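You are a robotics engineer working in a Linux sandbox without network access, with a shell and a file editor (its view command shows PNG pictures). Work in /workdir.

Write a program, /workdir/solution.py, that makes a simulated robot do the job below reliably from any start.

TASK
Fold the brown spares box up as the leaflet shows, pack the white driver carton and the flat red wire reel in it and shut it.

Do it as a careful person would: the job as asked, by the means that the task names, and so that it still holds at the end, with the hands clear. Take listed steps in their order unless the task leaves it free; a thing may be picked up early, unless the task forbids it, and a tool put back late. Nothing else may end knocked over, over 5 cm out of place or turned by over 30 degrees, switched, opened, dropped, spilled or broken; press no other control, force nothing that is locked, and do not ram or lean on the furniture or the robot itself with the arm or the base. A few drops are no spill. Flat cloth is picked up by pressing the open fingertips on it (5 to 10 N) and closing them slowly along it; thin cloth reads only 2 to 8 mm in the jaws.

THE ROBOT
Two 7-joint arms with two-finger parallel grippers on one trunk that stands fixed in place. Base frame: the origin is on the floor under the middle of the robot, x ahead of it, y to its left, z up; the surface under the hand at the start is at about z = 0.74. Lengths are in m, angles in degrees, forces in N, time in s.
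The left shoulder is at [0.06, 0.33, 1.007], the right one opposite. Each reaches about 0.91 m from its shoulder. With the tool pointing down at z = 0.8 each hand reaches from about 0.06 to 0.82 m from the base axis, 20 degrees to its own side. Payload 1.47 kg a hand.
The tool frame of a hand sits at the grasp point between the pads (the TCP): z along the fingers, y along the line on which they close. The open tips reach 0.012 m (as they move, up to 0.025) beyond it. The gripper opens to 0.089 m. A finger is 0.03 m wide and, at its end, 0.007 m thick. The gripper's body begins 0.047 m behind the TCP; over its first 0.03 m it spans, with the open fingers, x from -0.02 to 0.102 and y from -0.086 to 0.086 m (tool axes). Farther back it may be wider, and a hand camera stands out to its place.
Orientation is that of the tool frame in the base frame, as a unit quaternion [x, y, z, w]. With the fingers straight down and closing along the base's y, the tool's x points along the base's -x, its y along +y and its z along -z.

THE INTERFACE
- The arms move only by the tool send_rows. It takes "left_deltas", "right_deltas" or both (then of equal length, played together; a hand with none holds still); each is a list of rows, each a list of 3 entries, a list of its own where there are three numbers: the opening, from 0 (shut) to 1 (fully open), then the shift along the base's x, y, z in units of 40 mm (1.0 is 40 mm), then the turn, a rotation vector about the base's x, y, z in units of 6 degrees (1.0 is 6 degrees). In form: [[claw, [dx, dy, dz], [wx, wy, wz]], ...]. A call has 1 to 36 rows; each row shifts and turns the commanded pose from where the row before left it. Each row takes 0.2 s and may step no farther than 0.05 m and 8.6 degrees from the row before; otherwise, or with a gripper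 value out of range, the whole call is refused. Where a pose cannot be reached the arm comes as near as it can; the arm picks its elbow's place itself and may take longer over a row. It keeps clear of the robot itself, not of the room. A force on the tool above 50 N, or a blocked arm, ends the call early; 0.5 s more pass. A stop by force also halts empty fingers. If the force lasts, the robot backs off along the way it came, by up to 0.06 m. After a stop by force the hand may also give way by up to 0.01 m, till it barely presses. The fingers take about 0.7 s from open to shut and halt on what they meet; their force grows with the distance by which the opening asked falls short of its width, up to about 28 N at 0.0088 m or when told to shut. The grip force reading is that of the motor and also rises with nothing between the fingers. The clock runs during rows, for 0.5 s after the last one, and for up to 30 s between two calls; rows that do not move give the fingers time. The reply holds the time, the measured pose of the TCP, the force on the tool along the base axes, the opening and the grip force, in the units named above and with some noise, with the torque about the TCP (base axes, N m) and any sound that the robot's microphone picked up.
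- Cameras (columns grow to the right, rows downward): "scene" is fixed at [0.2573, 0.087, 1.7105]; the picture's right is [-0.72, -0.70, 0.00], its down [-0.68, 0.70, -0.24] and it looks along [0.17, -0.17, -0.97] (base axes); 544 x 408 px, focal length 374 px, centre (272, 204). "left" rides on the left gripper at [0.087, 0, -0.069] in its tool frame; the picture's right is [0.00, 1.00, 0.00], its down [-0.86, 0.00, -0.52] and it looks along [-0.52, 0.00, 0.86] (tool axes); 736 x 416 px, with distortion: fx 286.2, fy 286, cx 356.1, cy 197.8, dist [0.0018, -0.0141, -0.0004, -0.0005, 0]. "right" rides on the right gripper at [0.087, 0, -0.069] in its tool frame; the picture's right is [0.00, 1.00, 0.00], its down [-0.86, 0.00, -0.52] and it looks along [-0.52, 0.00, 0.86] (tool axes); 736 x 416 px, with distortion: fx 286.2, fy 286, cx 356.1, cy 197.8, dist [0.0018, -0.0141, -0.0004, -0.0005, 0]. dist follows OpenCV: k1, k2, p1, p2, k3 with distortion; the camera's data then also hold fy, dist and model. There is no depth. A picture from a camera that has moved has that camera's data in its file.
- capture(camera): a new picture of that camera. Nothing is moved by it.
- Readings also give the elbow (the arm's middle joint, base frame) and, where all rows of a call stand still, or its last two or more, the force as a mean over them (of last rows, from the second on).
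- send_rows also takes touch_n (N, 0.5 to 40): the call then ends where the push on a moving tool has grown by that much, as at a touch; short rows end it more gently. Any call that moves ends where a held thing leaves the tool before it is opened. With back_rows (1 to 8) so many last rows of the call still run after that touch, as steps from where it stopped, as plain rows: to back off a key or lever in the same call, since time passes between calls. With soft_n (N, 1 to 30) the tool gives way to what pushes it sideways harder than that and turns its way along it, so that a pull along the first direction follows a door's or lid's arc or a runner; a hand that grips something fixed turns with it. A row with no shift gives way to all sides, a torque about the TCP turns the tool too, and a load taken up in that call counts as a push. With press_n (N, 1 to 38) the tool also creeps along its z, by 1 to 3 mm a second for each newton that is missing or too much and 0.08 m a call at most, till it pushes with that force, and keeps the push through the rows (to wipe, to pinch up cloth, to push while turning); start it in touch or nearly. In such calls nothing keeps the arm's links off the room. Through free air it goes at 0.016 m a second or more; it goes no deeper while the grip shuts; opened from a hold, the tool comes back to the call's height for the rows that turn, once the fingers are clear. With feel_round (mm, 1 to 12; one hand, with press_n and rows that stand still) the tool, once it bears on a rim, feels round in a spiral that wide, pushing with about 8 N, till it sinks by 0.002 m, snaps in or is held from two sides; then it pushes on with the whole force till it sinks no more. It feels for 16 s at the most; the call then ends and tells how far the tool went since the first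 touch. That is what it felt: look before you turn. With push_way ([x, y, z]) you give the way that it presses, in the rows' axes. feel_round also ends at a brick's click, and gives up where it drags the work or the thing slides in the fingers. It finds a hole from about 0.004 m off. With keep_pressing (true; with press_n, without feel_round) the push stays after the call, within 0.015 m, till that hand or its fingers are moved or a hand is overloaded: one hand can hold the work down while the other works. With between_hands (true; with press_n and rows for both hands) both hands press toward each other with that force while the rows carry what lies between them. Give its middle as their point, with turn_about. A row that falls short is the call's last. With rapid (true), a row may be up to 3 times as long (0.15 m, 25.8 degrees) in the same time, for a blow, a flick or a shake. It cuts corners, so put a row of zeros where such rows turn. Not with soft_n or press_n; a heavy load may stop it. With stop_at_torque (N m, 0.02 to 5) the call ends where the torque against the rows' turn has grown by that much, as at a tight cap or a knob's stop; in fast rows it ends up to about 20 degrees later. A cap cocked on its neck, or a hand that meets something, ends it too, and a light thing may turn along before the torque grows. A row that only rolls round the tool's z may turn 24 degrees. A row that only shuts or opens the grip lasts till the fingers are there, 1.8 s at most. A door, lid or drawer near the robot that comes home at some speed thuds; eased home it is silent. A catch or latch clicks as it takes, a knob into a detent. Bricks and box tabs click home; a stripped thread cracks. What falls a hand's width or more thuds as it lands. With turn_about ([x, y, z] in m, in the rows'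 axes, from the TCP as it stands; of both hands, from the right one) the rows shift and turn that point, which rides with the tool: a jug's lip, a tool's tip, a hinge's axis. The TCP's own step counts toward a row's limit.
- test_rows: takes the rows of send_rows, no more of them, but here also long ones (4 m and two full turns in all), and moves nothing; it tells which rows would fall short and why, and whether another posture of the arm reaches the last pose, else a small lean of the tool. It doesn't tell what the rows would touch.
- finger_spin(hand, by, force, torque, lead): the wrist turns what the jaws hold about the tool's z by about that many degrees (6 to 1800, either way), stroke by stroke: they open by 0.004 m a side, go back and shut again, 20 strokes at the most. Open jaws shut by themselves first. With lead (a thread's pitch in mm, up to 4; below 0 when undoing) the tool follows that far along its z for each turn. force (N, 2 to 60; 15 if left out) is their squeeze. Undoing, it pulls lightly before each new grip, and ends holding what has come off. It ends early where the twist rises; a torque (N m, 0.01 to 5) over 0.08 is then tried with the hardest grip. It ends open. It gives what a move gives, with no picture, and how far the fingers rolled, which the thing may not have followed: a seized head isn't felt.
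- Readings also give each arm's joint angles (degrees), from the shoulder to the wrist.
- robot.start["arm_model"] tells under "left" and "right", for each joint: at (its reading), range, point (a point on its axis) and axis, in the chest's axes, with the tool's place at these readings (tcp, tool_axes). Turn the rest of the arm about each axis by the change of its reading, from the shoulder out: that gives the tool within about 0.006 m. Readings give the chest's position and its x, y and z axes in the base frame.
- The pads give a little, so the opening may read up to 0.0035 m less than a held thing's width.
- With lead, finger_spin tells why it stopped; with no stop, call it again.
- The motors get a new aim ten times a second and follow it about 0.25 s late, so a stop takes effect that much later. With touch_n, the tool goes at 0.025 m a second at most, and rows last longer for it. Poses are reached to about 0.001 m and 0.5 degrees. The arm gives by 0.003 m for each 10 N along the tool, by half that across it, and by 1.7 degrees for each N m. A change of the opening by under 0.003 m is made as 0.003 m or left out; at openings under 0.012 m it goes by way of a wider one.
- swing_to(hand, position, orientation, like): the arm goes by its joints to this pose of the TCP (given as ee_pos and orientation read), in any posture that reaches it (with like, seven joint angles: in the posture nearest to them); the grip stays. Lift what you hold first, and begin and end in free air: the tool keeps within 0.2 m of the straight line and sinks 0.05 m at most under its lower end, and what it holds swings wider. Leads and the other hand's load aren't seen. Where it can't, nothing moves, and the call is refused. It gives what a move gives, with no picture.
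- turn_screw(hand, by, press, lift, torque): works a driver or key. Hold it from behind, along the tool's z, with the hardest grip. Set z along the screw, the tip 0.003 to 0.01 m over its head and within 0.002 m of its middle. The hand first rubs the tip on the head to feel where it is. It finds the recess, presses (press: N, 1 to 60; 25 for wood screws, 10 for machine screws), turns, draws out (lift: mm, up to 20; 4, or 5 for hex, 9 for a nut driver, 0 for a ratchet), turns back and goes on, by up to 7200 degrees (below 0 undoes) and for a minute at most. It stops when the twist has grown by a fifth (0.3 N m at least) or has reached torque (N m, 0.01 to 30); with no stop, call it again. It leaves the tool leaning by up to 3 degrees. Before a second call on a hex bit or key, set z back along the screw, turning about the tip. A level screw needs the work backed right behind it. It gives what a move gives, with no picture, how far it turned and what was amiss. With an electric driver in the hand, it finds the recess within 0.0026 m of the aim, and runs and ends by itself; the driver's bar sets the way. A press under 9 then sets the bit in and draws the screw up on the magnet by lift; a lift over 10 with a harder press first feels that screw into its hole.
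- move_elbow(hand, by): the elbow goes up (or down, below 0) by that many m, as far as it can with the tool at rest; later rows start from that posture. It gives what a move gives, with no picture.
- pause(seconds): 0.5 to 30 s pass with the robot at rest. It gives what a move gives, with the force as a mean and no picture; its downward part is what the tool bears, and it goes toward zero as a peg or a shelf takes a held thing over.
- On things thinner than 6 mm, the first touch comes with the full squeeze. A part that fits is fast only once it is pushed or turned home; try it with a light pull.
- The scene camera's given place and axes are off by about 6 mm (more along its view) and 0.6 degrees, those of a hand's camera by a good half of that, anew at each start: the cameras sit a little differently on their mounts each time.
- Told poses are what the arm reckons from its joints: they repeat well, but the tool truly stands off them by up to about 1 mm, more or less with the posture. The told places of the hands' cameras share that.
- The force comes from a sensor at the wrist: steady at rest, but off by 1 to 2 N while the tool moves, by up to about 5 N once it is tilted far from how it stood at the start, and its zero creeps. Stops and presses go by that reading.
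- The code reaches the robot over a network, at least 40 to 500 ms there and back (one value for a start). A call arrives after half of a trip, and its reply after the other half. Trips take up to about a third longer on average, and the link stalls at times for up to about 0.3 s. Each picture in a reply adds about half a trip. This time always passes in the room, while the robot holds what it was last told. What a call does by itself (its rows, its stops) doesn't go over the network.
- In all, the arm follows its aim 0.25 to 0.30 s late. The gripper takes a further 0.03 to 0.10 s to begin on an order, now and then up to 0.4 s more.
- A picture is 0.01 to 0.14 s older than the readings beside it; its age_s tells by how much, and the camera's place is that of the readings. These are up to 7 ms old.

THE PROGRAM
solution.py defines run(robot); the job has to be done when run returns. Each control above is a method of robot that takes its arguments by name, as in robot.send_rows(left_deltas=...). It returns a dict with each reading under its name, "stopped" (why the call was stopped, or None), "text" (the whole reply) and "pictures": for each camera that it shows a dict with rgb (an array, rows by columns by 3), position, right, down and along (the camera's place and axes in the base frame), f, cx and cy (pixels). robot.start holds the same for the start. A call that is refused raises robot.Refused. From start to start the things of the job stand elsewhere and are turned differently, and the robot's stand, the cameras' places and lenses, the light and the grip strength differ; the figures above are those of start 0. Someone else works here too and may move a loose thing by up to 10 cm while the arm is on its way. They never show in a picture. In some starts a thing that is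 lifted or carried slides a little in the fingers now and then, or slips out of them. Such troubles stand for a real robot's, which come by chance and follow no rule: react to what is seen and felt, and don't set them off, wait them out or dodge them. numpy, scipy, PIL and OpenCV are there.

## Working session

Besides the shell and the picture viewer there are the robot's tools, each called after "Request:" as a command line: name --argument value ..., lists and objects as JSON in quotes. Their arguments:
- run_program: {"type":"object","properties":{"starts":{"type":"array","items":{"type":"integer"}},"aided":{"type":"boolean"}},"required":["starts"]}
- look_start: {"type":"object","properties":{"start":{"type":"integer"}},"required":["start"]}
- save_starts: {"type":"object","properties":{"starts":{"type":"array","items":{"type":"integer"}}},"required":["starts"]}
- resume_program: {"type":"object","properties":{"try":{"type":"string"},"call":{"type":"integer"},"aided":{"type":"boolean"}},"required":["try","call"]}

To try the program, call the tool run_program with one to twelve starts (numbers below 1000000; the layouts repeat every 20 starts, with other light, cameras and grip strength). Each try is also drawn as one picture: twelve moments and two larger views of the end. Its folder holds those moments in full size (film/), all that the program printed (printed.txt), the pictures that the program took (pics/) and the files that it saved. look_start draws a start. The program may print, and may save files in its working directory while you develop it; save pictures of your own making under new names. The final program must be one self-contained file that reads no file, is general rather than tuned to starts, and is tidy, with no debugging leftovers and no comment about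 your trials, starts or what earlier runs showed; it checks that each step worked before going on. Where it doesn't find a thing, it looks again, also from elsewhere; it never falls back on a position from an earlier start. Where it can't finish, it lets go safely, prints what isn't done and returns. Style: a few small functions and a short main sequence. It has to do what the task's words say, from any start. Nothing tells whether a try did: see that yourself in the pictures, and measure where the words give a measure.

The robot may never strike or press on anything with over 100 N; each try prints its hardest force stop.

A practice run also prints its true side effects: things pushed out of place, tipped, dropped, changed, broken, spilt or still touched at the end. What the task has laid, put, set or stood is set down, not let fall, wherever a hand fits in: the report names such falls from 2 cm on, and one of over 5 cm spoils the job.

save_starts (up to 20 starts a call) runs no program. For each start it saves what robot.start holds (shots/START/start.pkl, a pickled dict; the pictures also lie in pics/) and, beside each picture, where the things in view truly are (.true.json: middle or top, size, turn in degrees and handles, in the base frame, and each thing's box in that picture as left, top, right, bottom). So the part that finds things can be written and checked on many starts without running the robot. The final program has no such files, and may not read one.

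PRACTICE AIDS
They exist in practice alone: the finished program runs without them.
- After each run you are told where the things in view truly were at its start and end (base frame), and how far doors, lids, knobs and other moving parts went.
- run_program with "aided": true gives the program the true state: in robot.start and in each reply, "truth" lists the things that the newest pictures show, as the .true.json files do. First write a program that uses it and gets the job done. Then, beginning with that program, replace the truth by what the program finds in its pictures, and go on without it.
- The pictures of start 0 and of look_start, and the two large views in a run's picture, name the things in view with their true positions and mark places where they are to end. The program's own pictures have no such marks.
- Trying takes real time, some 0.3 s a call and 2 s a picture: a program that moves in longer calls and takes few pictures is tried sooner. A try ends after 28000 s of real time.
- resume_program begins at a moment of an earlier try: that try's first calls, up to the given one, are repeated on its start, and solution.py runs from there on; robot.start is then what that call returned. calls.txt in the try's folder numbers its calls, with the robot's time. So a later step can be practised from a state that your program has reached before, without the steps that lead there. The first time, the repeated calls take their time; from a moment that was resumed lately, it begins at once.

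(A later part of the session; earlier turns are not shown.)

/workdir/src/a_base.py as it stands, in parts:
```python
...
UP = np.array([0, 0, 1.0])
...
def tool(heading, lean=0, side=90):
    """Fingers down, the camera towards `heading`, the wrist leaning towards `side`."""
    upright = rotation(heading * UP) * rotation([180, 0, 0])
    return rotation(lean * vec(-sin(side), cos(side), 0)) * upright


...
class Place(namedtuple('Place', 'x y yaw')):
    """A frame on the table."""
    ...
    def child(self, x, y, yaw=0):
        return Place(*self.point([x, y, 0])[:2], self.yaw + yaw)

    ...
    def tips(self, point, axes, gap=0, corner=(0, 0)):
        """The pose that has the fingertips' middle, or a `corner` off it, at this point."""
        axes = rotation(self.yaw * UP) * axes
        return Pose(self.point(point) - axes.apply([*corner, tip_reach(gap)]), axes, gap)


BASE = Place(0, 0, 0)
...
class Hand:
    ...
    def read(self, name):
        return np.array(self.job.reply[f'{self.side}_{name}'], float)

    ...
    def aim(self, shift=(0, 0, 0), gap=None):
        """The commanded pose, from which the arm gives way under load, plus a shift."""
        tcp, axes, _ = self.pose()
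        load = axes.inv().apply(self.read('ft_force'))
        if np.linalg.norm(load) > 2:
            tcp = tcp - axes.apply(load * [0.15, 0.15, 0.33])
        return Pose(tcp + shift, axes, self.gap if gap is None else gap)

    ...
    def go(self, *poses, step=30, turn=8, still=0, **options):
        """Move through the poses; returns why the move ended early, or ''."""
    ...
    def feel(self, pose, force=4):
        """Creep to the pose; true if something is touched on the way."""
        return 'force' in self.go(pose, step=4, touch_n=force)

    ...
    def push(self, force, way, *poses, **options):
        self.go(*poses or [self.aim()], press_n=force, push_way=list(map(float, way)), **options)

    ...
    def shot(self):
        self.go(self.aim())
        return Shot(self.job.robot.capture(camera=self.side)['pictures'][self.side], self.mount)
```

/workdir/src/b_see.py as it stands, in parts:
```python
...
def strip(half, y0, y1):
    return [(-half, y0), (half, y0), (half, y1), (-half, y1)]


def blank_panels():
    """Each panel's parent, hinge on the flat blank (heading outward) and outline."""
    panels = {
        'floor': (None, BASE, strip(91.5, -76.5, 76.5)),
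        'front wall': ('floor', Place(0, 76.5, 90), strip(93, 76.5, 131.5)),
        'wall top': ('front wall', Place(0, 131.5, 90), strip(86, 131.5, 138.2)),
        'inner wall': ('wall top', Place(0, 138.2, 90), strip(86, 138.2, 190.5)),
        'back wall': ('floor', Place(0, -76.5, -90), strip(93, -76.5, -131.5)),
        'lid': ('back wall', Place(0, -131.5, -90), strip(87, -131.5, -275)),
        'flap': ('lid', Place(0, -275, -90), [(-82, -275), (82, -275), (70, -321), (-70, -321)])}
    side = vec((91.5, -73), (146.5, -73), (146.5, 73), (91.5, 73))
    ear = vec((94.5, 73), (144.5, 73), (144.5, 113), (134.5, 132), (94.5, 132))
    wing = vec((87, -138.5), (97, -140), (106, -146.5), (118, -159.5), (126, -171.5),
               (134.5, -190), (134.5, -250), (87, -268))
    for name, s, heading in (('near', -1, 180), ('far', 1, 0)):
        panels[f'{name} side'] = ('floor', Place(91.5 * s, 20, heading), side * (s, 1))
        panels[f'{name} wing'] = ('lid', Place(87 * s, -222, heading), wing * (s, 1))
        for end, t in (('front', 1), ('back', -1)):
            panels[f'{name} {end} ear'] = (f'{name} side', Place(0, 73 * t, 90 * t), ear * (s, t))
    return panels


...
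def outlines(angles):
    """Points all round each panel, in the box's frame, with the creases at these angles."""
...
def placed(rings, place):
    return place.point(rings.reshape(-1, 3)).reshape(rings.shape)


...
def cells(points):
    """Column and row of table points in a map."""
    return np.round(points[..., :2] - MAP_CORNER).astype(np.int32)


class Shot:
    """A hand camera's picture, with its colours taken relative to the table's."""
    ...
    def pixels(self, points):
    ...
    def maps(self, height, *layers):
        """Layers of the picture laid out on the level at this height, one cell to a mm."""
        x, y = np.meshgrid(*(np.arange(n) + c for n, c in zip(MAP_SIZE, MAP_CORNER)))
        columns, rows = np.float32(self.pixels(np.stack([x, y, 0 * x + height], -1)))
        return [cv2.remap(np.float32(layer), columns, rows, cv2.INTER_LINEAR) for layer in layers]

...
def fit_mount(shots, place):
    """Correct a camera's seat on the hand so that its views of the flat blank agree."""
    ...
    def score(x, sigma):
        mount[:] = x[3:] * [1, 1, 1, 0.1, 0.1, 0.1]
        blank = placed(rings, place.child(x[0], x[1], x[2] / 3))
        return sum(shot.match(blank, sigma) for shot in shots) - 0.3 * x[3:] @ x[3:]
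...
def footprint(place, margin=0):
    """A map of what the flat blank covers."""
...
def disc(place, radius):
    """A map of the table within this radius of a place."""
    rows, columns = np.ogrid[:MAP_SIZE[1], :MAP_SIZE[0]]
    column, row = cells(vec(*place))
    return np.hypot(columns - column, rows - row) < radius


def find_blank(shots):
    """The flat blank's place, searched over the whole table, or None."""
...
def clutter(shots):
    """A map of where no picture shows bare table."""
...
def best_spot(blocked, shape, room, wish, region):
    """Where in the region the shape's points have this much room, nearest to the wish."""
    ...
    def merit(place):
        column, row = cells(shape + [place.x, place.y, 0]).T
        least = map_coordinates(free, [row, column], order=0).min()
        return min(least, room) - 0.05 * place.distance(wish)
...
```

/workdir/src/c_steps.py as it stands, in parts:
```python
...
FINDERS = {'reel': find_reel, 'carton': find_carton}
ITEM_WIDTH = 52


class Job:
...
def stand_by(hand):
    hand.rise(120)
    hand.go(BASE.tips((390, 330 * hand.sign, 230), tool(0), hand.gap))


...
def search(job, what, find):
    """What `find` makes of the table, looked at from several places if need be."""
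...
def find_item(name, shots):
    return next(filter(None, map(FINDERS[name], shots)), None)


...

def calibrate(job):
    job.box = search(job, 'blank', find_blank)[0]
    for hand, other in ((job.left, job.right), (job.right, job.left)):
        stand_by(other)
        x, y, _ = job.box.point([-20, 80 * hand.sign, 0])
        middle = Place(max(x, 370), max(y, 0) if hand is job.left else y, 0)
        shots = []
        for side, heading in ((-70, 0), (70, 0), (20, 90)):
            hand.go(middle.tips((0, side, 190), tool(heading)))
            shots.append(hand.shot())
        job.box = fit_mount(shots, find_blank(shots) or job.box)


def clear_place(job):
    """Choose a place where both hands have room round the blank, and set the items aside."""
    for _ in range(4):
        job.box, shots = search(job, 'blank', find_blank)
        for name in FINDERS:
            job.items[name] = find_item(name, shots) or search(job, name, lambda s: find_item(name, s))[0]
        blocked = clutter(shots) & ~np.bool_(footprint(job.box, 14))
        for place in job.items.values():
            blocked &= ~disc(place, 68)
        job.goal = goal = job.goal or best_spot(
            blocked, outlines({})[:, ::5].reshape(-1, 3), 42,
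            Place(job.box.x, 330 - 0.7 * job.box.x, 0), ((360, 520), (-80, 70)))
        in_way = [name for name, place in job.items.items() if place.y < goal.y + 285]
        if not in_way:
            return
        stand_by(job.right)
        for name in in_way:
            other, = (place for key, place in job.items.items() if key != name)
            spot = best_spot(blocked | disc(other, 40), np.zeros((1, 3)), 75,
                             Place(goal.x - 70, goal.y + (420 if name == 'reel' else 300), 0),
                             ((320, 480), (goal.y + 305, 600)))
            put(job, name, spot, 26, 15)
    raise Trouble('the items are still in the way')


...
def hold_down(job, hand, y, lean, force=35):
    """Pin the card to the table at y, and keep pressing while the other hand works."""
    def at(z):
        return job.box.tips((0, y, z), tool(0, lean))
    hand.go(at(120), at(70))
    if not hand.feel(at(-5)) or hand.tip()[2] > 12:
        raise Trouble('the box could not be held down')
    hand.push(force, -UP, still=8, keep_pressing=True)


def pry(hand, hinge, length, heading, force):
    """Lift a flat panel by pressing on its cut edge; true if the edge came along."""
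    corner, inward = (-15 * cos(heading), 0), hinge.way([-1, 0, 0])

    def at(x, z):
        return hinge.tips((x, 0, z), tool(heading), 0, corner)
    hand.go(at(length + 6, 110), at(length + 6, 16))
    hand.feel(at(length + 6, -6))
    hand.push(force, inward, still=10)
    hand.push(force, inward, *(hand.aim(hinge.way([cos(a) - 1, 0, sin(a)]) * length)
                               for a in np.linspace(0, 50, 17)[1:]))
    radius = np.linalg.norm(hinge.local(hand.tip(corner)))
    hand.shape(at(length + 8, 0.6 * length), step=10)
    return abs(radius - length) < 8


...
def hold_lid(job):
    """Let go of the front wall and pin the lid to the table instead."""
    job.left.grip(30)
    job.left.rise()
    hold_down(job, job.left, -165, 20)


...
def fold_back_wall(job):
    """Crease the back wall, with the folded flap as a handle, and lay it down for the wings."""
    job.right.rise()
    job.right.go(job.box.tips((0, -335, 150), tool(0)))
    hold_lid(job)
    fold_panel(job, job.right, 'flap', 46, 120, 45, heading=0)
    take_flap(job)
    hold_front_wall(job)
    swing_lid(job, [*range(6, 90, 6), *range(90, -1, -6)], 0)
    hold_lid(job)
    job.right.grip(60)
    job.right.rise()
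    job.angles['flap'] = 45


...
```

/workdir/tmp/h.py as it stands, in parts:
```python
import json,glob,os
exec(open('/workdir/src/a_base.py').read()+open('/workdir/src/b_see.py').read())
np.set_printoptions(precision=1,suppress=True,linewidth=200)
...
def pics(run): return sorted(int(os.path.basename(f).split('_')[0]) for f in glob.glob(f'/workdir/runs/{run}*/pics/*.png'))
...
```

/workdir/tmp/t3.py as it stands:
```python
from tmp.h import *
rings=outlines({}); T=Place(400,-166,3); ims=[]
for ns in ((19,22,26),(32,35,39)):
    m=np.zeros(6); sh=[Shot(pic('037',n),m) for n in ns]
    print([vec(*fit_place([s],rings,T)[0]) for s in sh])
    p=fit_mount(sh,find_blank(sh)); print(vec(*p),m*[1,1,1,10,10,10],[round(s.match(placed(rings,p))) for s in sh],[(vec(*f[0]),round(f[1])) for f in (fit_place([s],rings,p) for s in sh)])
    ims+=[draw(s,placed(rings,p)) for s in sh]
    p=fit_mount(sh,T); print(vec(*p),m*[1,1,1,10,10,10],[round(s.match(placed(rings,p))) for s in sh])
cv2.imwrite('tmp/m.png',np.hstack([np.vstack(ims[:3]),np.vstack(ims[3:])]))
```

View /workdir/tmp/m.png

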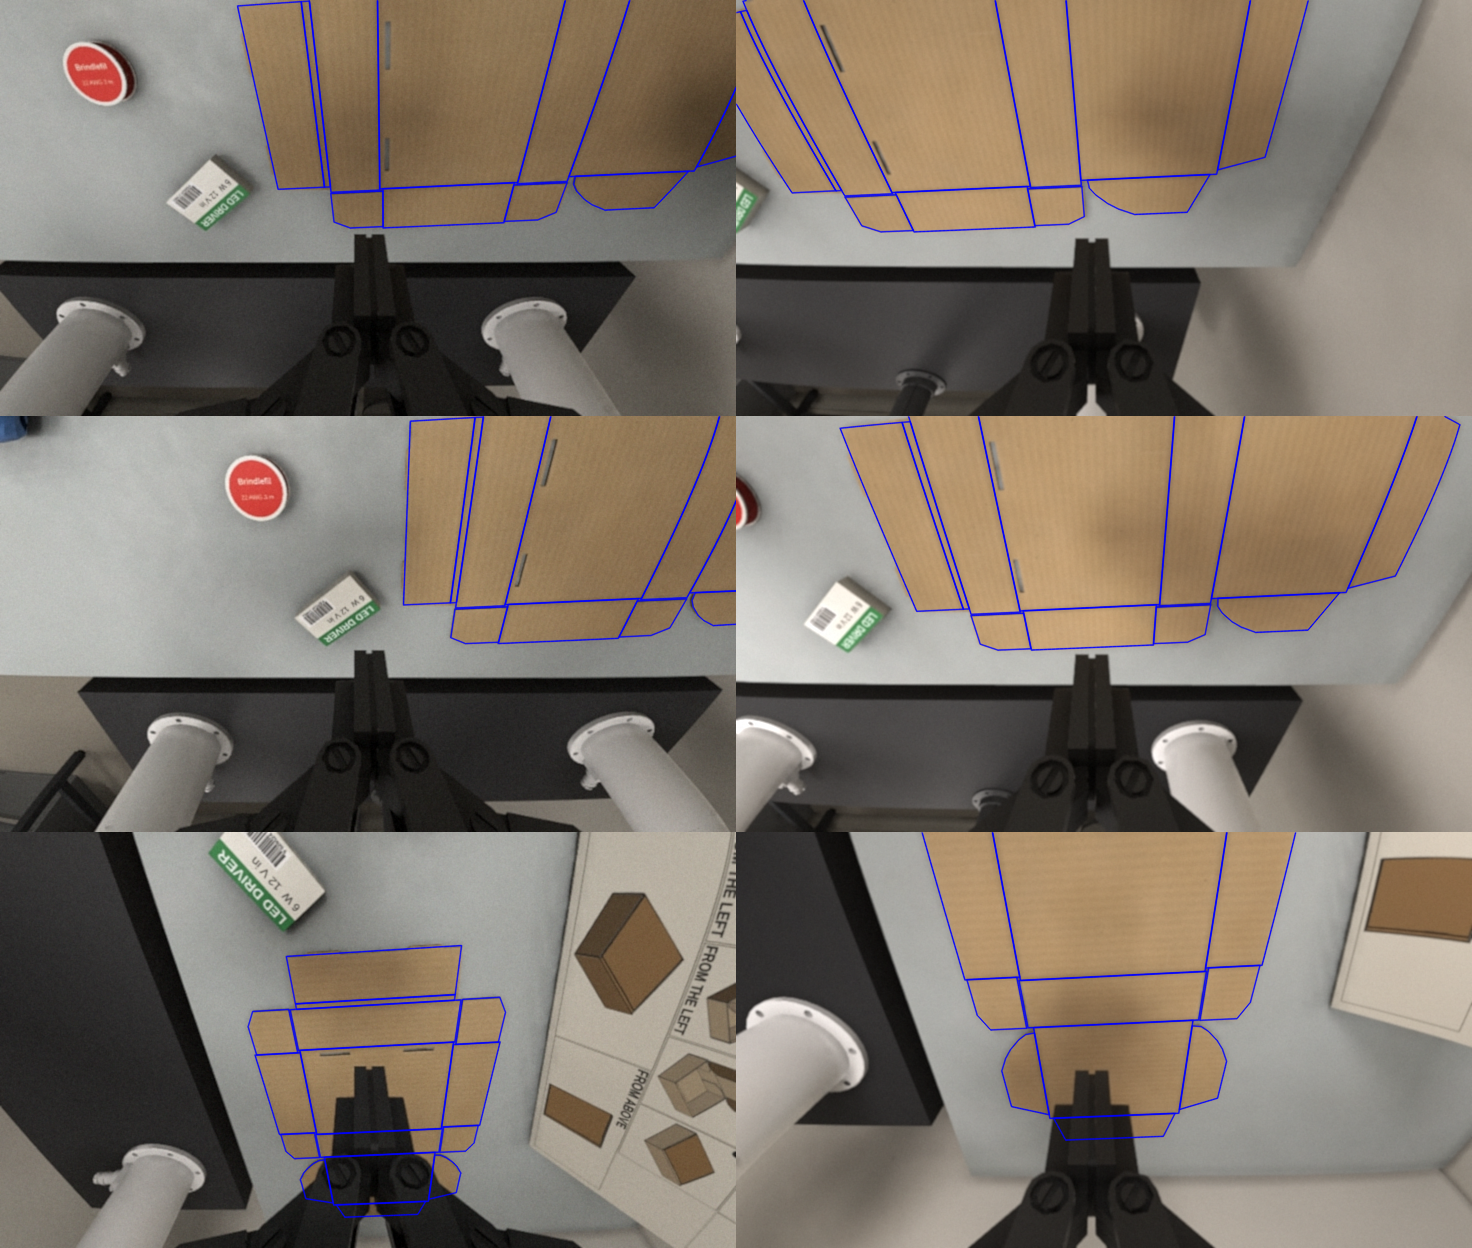

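```bash
cd /workdir; cat > tmp/t4.py <<'E'
from tmp.h import *
rings=outlines({}); m=np.zeros(6); sh=[Shot(pic('037',n),m) for n in (32,35,39)]; p=fit_mount(sh,find_blank(sh)); s=sh[1]
k=3.2
V,U=np.meshgrid(np.arange(205,-335,-1/k),np.arange(90,-160,-1/k)); P=placed(np.stack([U,V,0*U+2],-1),p)
x,y=np.float32(s.pixels(P)); im=cv2.remap(s.picture['rgb'][:,:,::-1].copy(),x,y,cv2.INTER_CUBIC)
for r in rings:
    for q in r[::2]: cv2.circle(im,(int(round((205-q[1])*k)),int(round((90-q[0])*k))),1,(255,0,0),-1)
for u in range(80,-160,-20): cv2.putText(im,str(u),(0,int((90-u)*k)+4),0,.4,(0,0,255))
cv2.imwrite('tmp/m.png',im)
E
python3 tmp/t4.py
```

```text
(no output)
```

View /workdir/tmp/m.png

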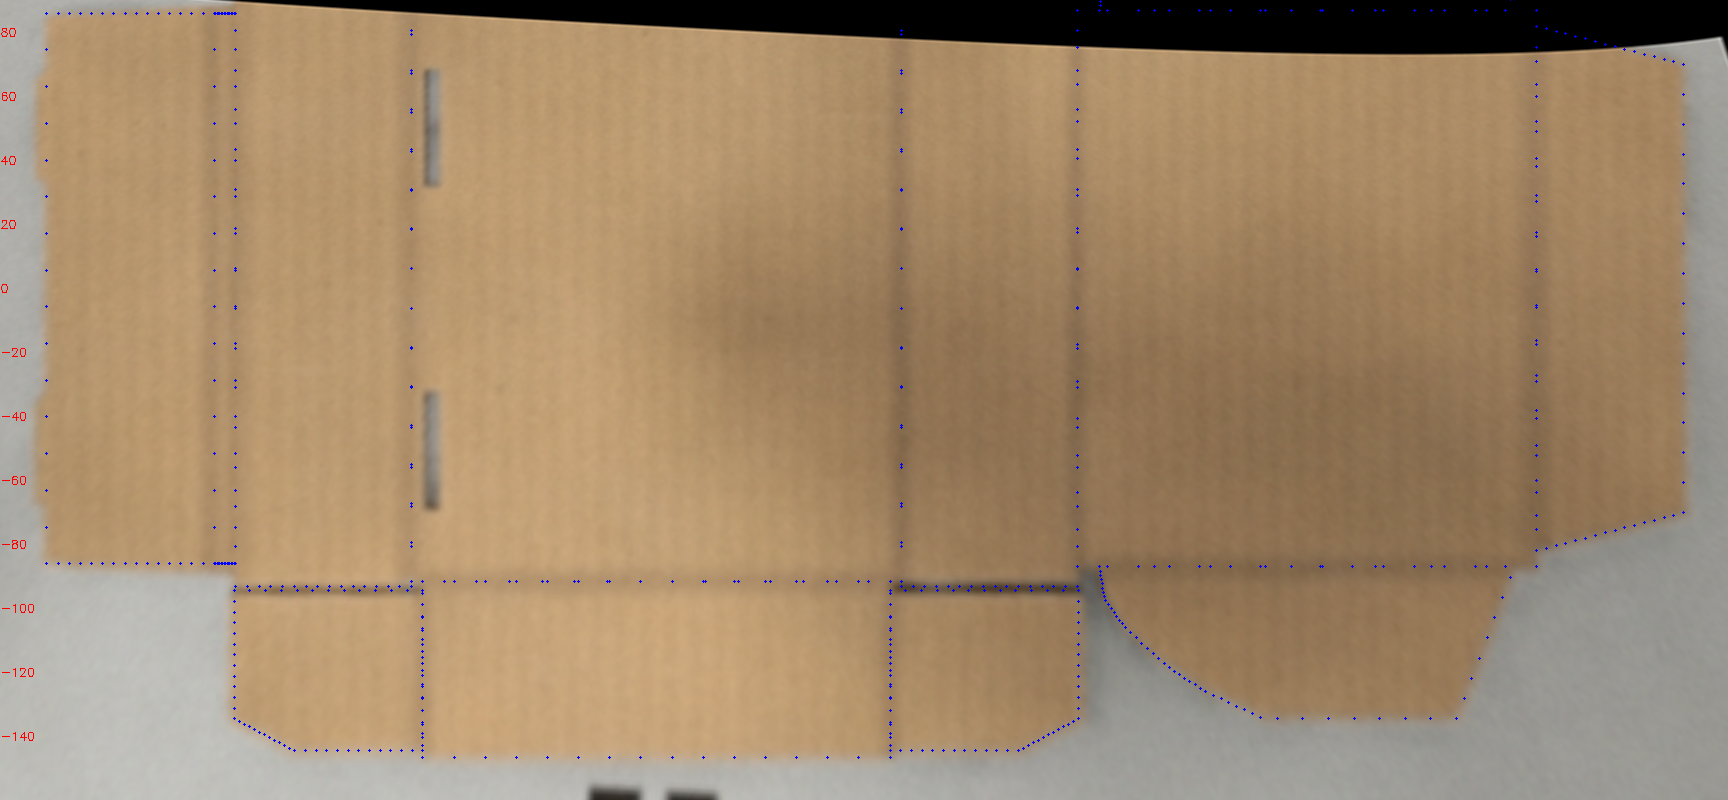

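```bash
cd /workdir; python3 - <<'E'
s=open('src/b_see.py').read()
s=s.replace("""    panels = {
""","""    tabs = [(x * s, y) for s in (1, -1)
            for x, y in ((88.5, 190.5), (69, 190.5), (66, 193.5), (35, 193.5), (32, 190.5))[::s]]
    panels = {
""")
s=s.replace("strip(86, 131.5, 138.2)","strip(88.5, 131.5, 138.2)").replace("strip(86, 138.2, 190.5)","[(-88.5, 138.2), (88.5, 138.2), *tabs]")
s=s.replace("(134.5, 132), (94.5, 132)","(134.5, 132.7), (94.5, 132.7)").replace("Place(87 * s, -222, heading)","Place(87 * s, -210, heading)")
s=s.replace("mount[:] = x[3:] * [1, 1, 1, 0.1, 0.1, 0.1]","mount[:] = x[3:] * [1, 1, 2, 0.1, 0.1, 0.1]")
open('src/b_see.py','w').write(s)
s=open('src/c_steps.py').read()
a=s.index('def calibrate'); b=s.index('def clear_place')
s=s[:a]+'''def calibrate(job):
    """Find the blank, and true each hand's camera on it from four sides."""
    job.box = search(job, 'blank', find_blank)[0]
    for hand, other, y in ((job.left, job.right, max(job.box.y, -30)), (job.right, job.left, job.box.y - 50)):
        stand_by(other)
        shots = []
        for x, side, heading in ((0, -50, -90), (45, -60, 0), (45, 60, 0), (0, 90, 90)):
            hand.go(BASE.tips((job.box.x + x, y + side, 190), tool(heading)))
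            shots.append(hand.shot())
        job.box = fit_mount(shots, find_blank(shots) or job.box)


def work_shape():
    """The blank's outline, and the lanes off it that the fingers and cameras use."""
    lanes = [((146, 20), (182, 20)), ((134, -210), (170, -210)), ((0, 190), (0, 226)),
             ((0, -321), (0, -357)), ((80, 190), (75, 240))]
    return np.vstack([*outlines({})[:, ::4, :2], *(np.linspace(*lane, 5) for lane in lanes)])


'''+s[b:]
s=s.replace('''        job.goal = goal = job.goal or best_spot(
            blocked, outlines({})[:, ::5].reshape(-1, 3), 42,
            Place(job.box.x, 330 - 0.7 * job.box.x, 0), ((360, 520), (-80, 70)))
''','''        job.goal = goal = job.goal or best_spot(blocked, work_shape(), 10, Place(445, 60, 0),
                                                ((365, 500), (-60, 70)))
''')
s=s.replace("np.zeros((1, 3)), 75","np.zeros((1, 2)), 75")
s=s.replace('''    hand.push(force, -UP, still=8, keep_pressing=True)''','''    hand.go(hand.aim(-9 * UP), step=2)
    hand.push(force, -UP, still=8, keep_pressing=True)''')
open('src/c_steps.py','w').write(s)
s=open('src/b_see.py').read()
s=s.replace("cells(shape + [place.x, place.y, 0]).T","cells(shape + place[:2]).T")
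open('src/b_see.py','w').write(s)
E
python3 tmp/t3.py | sed 's/array//g' | cut -c1-80; ./bd 4
```

```text
[([ 398.7, -167.5,    3.3]), ([ 398.8, -167.8,    3.3]), ([ 402.4, -163. ,    3.
[ 398.1 -163.6    3.2] [ 3.6 -0.   0.2  0.9  1.1 -0.4] [600, 492, 659] [(([ 398.
[ 398.1 -163.6    3.2] [ 3.6 -0.1  0.3  0.8  1.1 -0.2] [600, 492, 658]
[([ 400.3, -171.4,    3. ]), ([ 399.3, -176.2,    3. ]), ([ 396.8, -167.6,    3.
[ 401.1 -165.     3.2] [  0.3   1.6 -11.6   0.5  -1.7   1.1] [670, 757, 640] [((
[ 401.  -164.8    3.4] [  0.4   2.2 -11.4   1.2  -2.1   2.4] [668, 773, 640]
```

Request:
run_program --starts '[5]' --aided true

```text
start 5: the program ran to its end; ended at 179 s after 118 calls; force stops 1, the hardest at 50 N; side effects: none; picture: runs/038_start5/film.png
truly, at the start (base frame, m): brown spares box middle [0.4, -0.166, 0.741], turned -177.0 degrees; white driver carton middle [0.301, 0.095, 0.748], turned 130.0 degrees; brown spares box inside top [0.4, -0.168, 0.743], turned -177.0 degrees; flat red wire reel middle [0.426, 0.161, 0.748], turned -89.0 degrees; brown spares box back wall middle [0.406, -0.27, 0.741], turned to -0.0 degrees (shut 90.0, open 0.0); brown spares box inner wall middle [0.391, -0.001, 0.741], turned to -0.0 degrees (shut 90.0, open 0.0); blue workshop t-shirt middle [0.578, 0.358, 0.784], its own corners (two of the hem, then the upper outer ends) [[0.672, 0.366, 0.744], [0.568, 0.339, 0.742], [0.658, 0.487, 0.752], [0.647, 0.298, 0.741]], the middle of its top edge [0.467, 0.39, 0.744], 12% lying open; brown spares box right back ear middle [0.287, -0.275, 0.741], turned to 0.0 degrees (shut 90.0, open 0.0); brown spares box left back ear middle [0.525, -0.262, 0.741], turned to 0.0 degrees (shut 90.0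, open 0.0); brown spares box right side middle [0.281, -0.172, 0.741], turned to -0.0 degrees (shut 90.0, open 0.0); brown spares box left side middle [0.519, -0.159, 0.741], turned to -0.0 degrees (shut 90.0, open 0.0); brown spares box wall top middle [0.393, -0.031, 0.741], turned to -0.0 degrees (shut 90.0, open 0.0); brown spares box lid middle [0.412, -0.369, 0.741], turned to 0.0 degrees (shut 90.0, open 0.0); brown spares box front wall middle [0.395, -0.062, 0.741], turned to -0.0 degrees (shut 90.0, open 0.0); brown spares box right lid wing middle [0.304, -0.378, 0.741], turned to 0.0 degrees (shut 90.0, open 0.0); brown spares box left lid wing middle [0.52, -0.366, 0.741], turned to 0.0 degrees (shut 90.0, open 0.0)
truly, at the end (base frame, m): brown spares box middle [0.406, -0.171, 0.742], turned -176.0 degrees; white driver carton middle [0.321, 0.317, 0.748], turned -180.0 degrees; brown spares box inside top [0.407, -0.173, 0.743], turned -176.0 degrees; flat red wire reel middle [0.323, 0.433, 0.748], turned -89.0 degrees; brown spares box front wall middle [0.4, -0.067, 0.742], turned to 0.0 degrees (shut 90.0, open 0.0); brown spares box wall top middle [0.398, -0.036, 0.742], turned to -0.0 degrees (shut 90.0, open 0.0); brown spares box right side middle [0.288, -0.178, 0.742], turned to 0.0 degrees (shut 90.0, open 0.0); brown spares box inner wall middle [0.396, -0.006, 0.742], turned to -0.0 degrees (shut 90.0, open 0.0); brown spares box right front ear middle [0.281, -0.076, 0.742], turned to 0.1 degrees (shut 90.0, open 0.0); brown spares box left front ear middle [0.519, -0.061, 0.742], turned to 0.0 degrees (shut 90.0, open 0.0); brown spares box right back ear middle [0.294, -0.281, 0.742], turned to 0.0 degrees (shut 90.0, open 0.0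); brown spares box left side middle [0.525, -0.164, 0.742], turned to 0.0 degrees (shut 90.0, open 0.0); brown spares box back wall middle [0.413, -0.275, 0.742], turned to -0.0 degrees (shut 90.0, open 0.0); brown spares box left back ear middle [0.532, -0.266, 0.742], turned to 0.0 degrees (shut 90.0, open 0.0); box leaflet middle [0.689, -0.05, 0.873], turned -78.0 degrees; brown spares box right lid wing middle [0.311, -0.384, 0.742], turned to 0.0 degrees (shut 90.0, open 0.0)
truly, parts that move: brown spares box back wall turns from 90 (shut) to 0 (open) degrees: -0 at the start, -0 to -0 on the way, -0 at the end; brown spares box inner wall turns from 90 (shut) to 0 (open) degrees: -0 at the start, -0 to -0 on the way, -0 at the end; brown spares box right back ear turns from 90 (shut) to 0 (open) degrees: 0 at the start, 0 to 0 on the way, 0 at the end; brown spares box left back ear turns from 90 (shut) to 0 (open) degrees: 0 at the start, 0 to 0 on the way, 0 at the end; brown spares box right side turns from 90 (shut) to 0 (open) degrees: -0 at the start, -0 to -0 on the way, 0 at the end; brown spares box left side turns from 90 (shut) to 0 (open) degrees: -0 at the start, -0 to -0 on the way, 0 at the end; brown spares box wall top turns from 90 (shut) to 0 (open) degrees: -0 at the start, -0 to -0 on the way, -0 at the end; brown spares box lid turns from 90 (shut) to 0 (open) degrees: 0 at the start, 0 to 0 on the way, 0 at the end
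```

```bash
cd /workdir; ./lg l '\*|look TRUE|STEP|Stop|<<|STOP|push|lock' 110 | sed 's/ carton(.*//; s/shot<look//' | cut -c1-150
```

```text
== runs/038_start5
#STEP 0 calibrate 0
* fit_place (399.6,-167.3,3.0) 1067
* fit_place (398.7,-168.1,3.0) 2118
* fit_mount (397.9,-163.6,2.9) [ 4.6  2.  -1.2  3.6 -0.3 -1.4]
* fit_place (405.5,-169.6,3.0) 1142
* fit_mount (401.0,-165.1,3.0) [ -0.2   1.  -11.3  -0.3  -0.3  -0.3]
#STEP 1 clear_place 38
* fit_place (399.3,-163.2,3.2) 1245
* best_spot (365.0,12.0,0.0)
* best_spot (320.0,433.0,0.0)
* sight reel (424.0,162.0,0.0)
65 feel<carry l [320.8 433.4 3.5] F[-0.1 0.2 0.6] g52.1 STOP touch
* sight reel (321.0,434.0,0.0)
* best_spot (320.0,317.0,0.0)
* sight carton (298.9,95.2,-50.4)
84 feel<carry l [320.7 316.9 4. ] F[ 0.6 -0.2 1.1] g51.1 STOP touch
* sight carton (319.5,317.8,0.0)
* fit_place (399.5,-163.4,3.1) 1285
#STEP 2 fold_sides 102
106 feel<hold_down l [ 397.1 -101.4 5.5] F[0.3 0. 0.2] g0.0 STOP touch
108 push<hold_down l [ 398.3 -102.9 3.6] F[-8.9 10.3 34.5] g0.0
111 feel<pry r [-167.3 21. 0.2] F[-0. -0.3 0.2] g0.0 STOP touch
112 push<pry r [-155.7 18.9 0.2] F[ 0.1 -0. 0.3] g0.0 STOP the force on the tool passed its limit at 50
Stopped: the right arm ran into something. Not done: fold the sides up, fold the ears in, fold the front wall.
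```

```bash
cd /workdir; python3 - <<'E'
s=open('src/c_steps.py').read()
s=s.replace('''    lanes = [((146, 20), (182, 20)), ((134, -210), (170, -210)), ((0, 190), (0, 226)),
             ((0, -321), (0, -357)), ((80, 190), (75, 240))]''','''    lanes = [((146, 20), (182, 20)), ((134, SHIFT - 210), (170, SHIFT - 210)),
             ((0, 190), (0, 226)), ((80, 190), (75, 240))]''')
s=s.replace("ITEM_WIDTH = 52\n","ITEM_WIDTH = 52\nSHIFT = 80\n")
s=s.replace("""Place(445, 60, 0),
                                                ((365, 500), (-60, 70)))""","""Place(445, 20, 0),
                                                ((365, 500), (-40, 30)))""")
s=s.replace('''    hand.push(force, inward, still=10)
''','''    hand.go(hand.aim(14 * inward), step=1, touch_n=5)
    hand.go(hand.aim(2 * inward))
    hand.push(force, inward, still=8)
''')
s=s.replace('''    job.right.go(job.box.tips((0, -335, 150), tool(0)))
    hold_lid(job)
''','''    job.right.go(job.box.tips((0, -250, 150), tool(0)))
    job.box = job.goal.child(0, SHIFT)
    job.left.go(job.box.tips((0, 73, 20), tool(0), 10)._replace(gap=0), step=10, turn=3)
    hold_lid(job)
''')
open('src/c_steps.py','w').write(s)
s=open('src/a_base.py').read()
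s=s.replace("step=4, touch_n=force","step=3, touch_n=force")
open('src/a_base.py','w').write(s)
E
cat > tmp/t5.py <<'E'
from tmp.h import *
exec(open('/workdir/src/c_steps.py').read())
import sys
run=sys.argv[1]; ns=pics(run)[13:15]
L=[l for l in open(glob.glob(f'runs/{run}*')[0]+'/printed.txt') if l.startswith('#STEP 1')][0]; st=json.loads(L.split(' ',4)[4])
sh=[Shot(pic(run,n),np.array(m)) for n,m in zip(ns,st['mounts'])]
box=find_blank(sh); blocked=clutter(sh)&~np.bool_(footprint(box,14))
for n in FINDERS: blocked&=~disc(find_item(n,sh),68)
g=best_spot(blocked,work_shape(),10,Place(445,20,0),((365,500),(-40,30))); print(g)
o=np.max([np.uint8(np.stack(s.maps(0,*s.picture['rgb'].transpose(2,0,1)[::-1]),-1)) for s in sh],0); o[blocked]//=2; o[blocked,2]+=120
for c in cells(work_shape()+g[:2]): cv2.circle(o,tuple(map(int,c)),2,(255,0,0),-1)
cv2.imwrite('tmp/m.png',top(o)[100:,100:1300])
E
python3 tmp/t5.py 038;  ./bd 4
```

```text
Place(x=np.int64(377), y=np.int64(-40), yaw=0)
```

View /workdir/tmp/m.png

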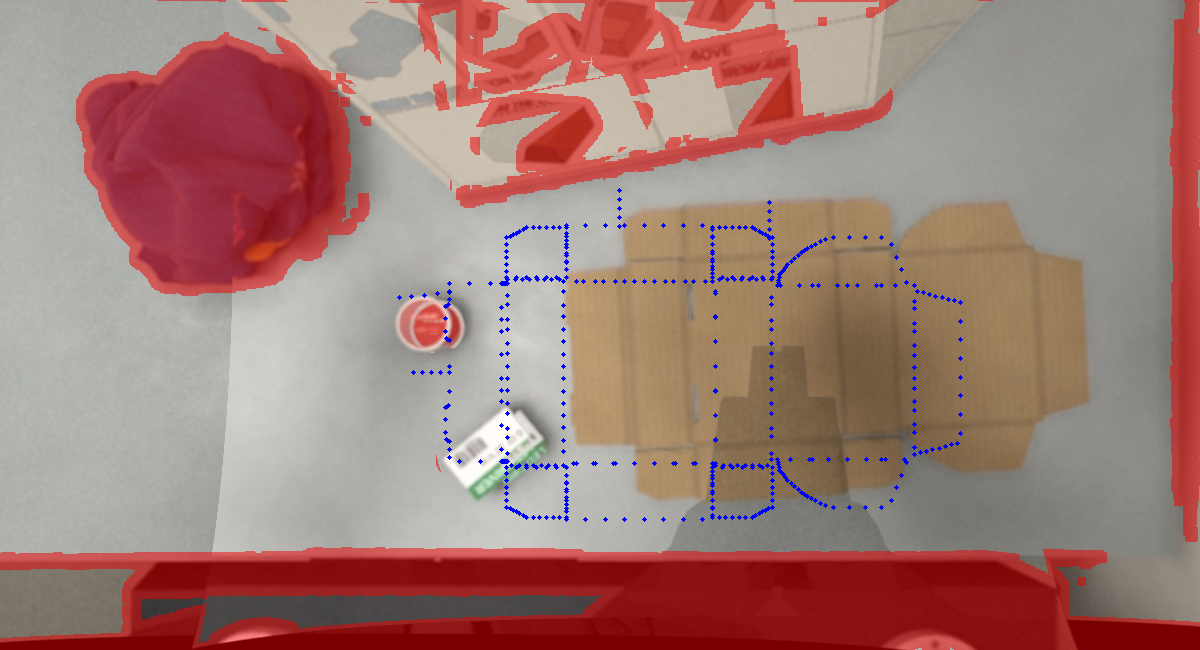

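```bash
cd /workdir && ls && wc -l src/* && cat src/a_base.py
```

```text
__pycache__
bd
dev
film
fitk.py
geo.py
kin.py
last
lg
mk
mont
pics
rect.py
runs
shots
solution.py
src
start0
tmp
  197 src/a_base.py
  244 src/b_see.py
  508 src/c_steps.py
   64 src/dbg.py
 1013 total
"""Fold the spares box, pack the driver carton and the wire reel in it, and shut it.

Lengths are in mm, angles in degrees, forces in N; heights count from the table.
In the box's own frame the origin is the middle of its floor, x runs from the near side
to the far side and y from the lid to the front wall.
"""
from collections import namedtuple

import cv2
import numpy as np
from scipy.ndimage import map_coordinates
from scipy.optimize import minimize
from scipy.spatial.transform import Rotation

TABLE_Z = 740
OPEN = 88.7
UP = np.array([0, 0, 1.0])

Pose = namedtuple('Pose', 'tcp axes gap')


class Trouble(Exception):
    """A step did not work."""


# ---------------------------------------------------------------- geometry

def vec(*parts):
    return np.array(parts, float)


def sin(angle):
    return np.sin(np.radians(angle))


def cos(angle):
    return np.cos(np.radians(angle))


def wrap(angle, period=360):
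    return (angle + period / 2) % period - period / 2


def rotation(vector):
    return Rotation.from_rotvec(vector, degrees=True)


def tool(heading, lean=0, side=90):
    """Fingers down, the camera towards `heading`, the wrist leaning towards `side`."""
    upright = rotation(heading * UP) * rotation([180, 0, 0])
    return rotation(lean * vec(-sin(side), cos(side), 0)) * upright


def tip_reach(gap):
    """How far the fingertips stand out beyond the TCP."""
    return np.sqrt(55 ** 2 - (gap / 2 - 9) ** 2) - 30


class Place(namedtuple('Place', 'x y yaw')):
    """A frame on the table."""

    def way(self, direction):
        return rotation(self.yaw * UP).apply(direction)

    def point(self, local):
        return self.way(local) + [self.x, self.y, 0]

    def local(self, point):
        return rotation(-self.yaw * UP).apply(point - vec(self.x, self.y, 0))

    def child(self, x, y, yaw=0):
        return Place(*self.point([x, y, 0])[:2], self.yaw + yaw)

    def distance(self, other):
        return np.hypot(self.x - other.x, self.y - other.y)

    def tips(self, point, axes, gap=0, corner=(0, 0)):
        """The pose that has the fingertips' middle, or a `corner` off it, at this point."""
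        axes = rotation(self.yaw * UP) * axes
        return Pose(self.point(point) - axes.apply([*corner, tip_reach(gap)]), axes, gap)


BASE = Place(0, 0, 0)


# ---------------------------------------------------------------- hands

class Hand:
    def __init__(self, job, side):
        self.job, self.side = job, side
        self.sign = 1 if side == 'left' else -1
        self.gap = min(self.opening(), OPEN)
        self.mount = np.zeros(6)

    def read(self, name):
        return np.array(self.job.reply[f'{self.side}_{name}'], float)

    def opening(self):
        return 1000 * float(self.read('opening'))

    def pose(self):
        tcp = 1000 * self.read('ee_pos') - TABLE_Z * UP
        return Pose(tcp, Rotation.from_quat(self.read('orientation')), self.gap)

    def tip(self, corner=(0, 0)):
        tcp, axes, _ = self.pose()
        return tcp + axes.apply([*corner, tip_reach(self.opening())])

    def aim(self, shift=(0, 0, 0), gap=None):
        """The commanded pose, from which the arm gives way under load, plus a shift."""
        tcp, axes, _ = self.pose()
        load = axes.inv().apply(self.read('ft_force'))
        if np.linalg.norm(load) > 2:
            tcp = tcp - axes.apply(load * [0.15, 0.15, 0.33])
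        return Pose(tcp + shift, axes, self.gap if gap is None else gap)

    def path(self, poses, step, turn):
        path = [self.aim()]
        for goal in poses:
            start = path[-1]
            shift = goal.tcp - start.tcp
            swing = (goal.axes * start.axes.inv()).as_rotvec(degrees=True)
            count = 1 + int(max(np.linalg.norm(shift) / step, np.linalg.norm(swing) / turn))
            path += [Pose(start.tcp + k * shift, rotation(k * swing) * start.axes,
                          start.gap + k * (goal.gap - start.gap))
                     for k in np.arange(1, count + 1) / count]
        return path

    def send(self, path, options):
        rows = [[float(np.clip(b.gap / OPEN, 0, 1)), ((b.tcp - a.tcp) / 40).tolist(),
                 ((b.axes * a.axes.inv()).as_rotvec(degrees=True) / 6).tolist()]
                for a, b in zip(path, path[1:])]
        reply = self.job.robot.send_rows(**{self.side + '_deltas': rows}, **options)
        self.job.reply, self.gap = reply, path[-1].gap
        stop = reply['stopped'] or ''
        if 'limit' in stop or 'blocked' in stop:
            raise Trouble(f'the {self.side} arm ran into something')
        if not stop and 'out of reach' in reply['text']:
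            if np.linalg.norm(self.aim().tcp - path[-1].tcp) > 10:
                raise Trouble(f'the {self.side} arm cannot reach its place')
        return stop

    def go(self, *poses, step=30, turn=8, still=0, **options):
        """Move through the poses; returns why the move ended early, or ''."""
        path = self.path(poses, step, turn)
        path += path[-1:] * still
        for first in range(0, len(path) - 1, 36):
            stop = self.send(path[first:first + 37], options)
            if stop:
                return stop
        return ''

    def shape(self, *poses, **options):
        """Move through the poses one by one, also where card slides off the fingers."""
        for pose in poses:
            if self.go(pose, **options):
                self.go(pose, **options)

    def feel(self, pose, force=4):
        """Creep to the pose; true if something is touched on the way."""
        return 'force' in self.go(pose, step=3, touch_n=force)

    def lower(self, pose):
        """Creep to a pose that should be free."""
        if self.feel(pose, 10):
            raise Trouble(f'the {self.side} hand met something on its way down')

    def push(self, force, way, *poses, **options):
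        self.go(*poses or [self.aim()], press_n=force, push_way=list(map(float, way)), **options)

    def grip(self, gap):
        self.go(self.aim(gap=gap), still=4)
        return self.opening()

    def rise(self, height=110):
        tcp, axes, gap = self.pose()
        lift = max(height - self.tip()[2], 0)
        self.shape(*(Pose(tcp + z * UP, axes, gap) for z in sorted({min(lift, 15), lift})))

    def swing(self, pose):
        """Go by the joints, into the posture with the elbow up."""
        wrist = pose.tcp - 250 * pose.axes.apply(UP)
        ahead, inward = wrist[0] - 60, 330 - self.sign * wrist[1]
        bearing, reach = np.degrees(np.arctan2(inward, ahead)), np.hypot(ahead, inward)
        x, y, _ = pose.axes.apply([1, 0, 0])
        like = [bearing, np.interp(reach, [200, 700], [-45, 60]), 0,
                np.interp(reach, [200, 700], [165, 40]), 0, 70,
                wrap(bearing + self.sign * np.degrees(np.arctan2(y, x)))]
        self.job.reply = self.job.robot.swing_to(
            hand=self.side, position=((pose.tcp + TABLE_Z * UP) / 1000).tolist(),
            orientation=pose.axes.as_quat().tolist(), like=list(map(float, like)))

    def shot(self):
        self.go(self.aim())
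        return Shot(self.job.robot.capture(camera=self.side)['pictures'][self.side], self.mount)
```

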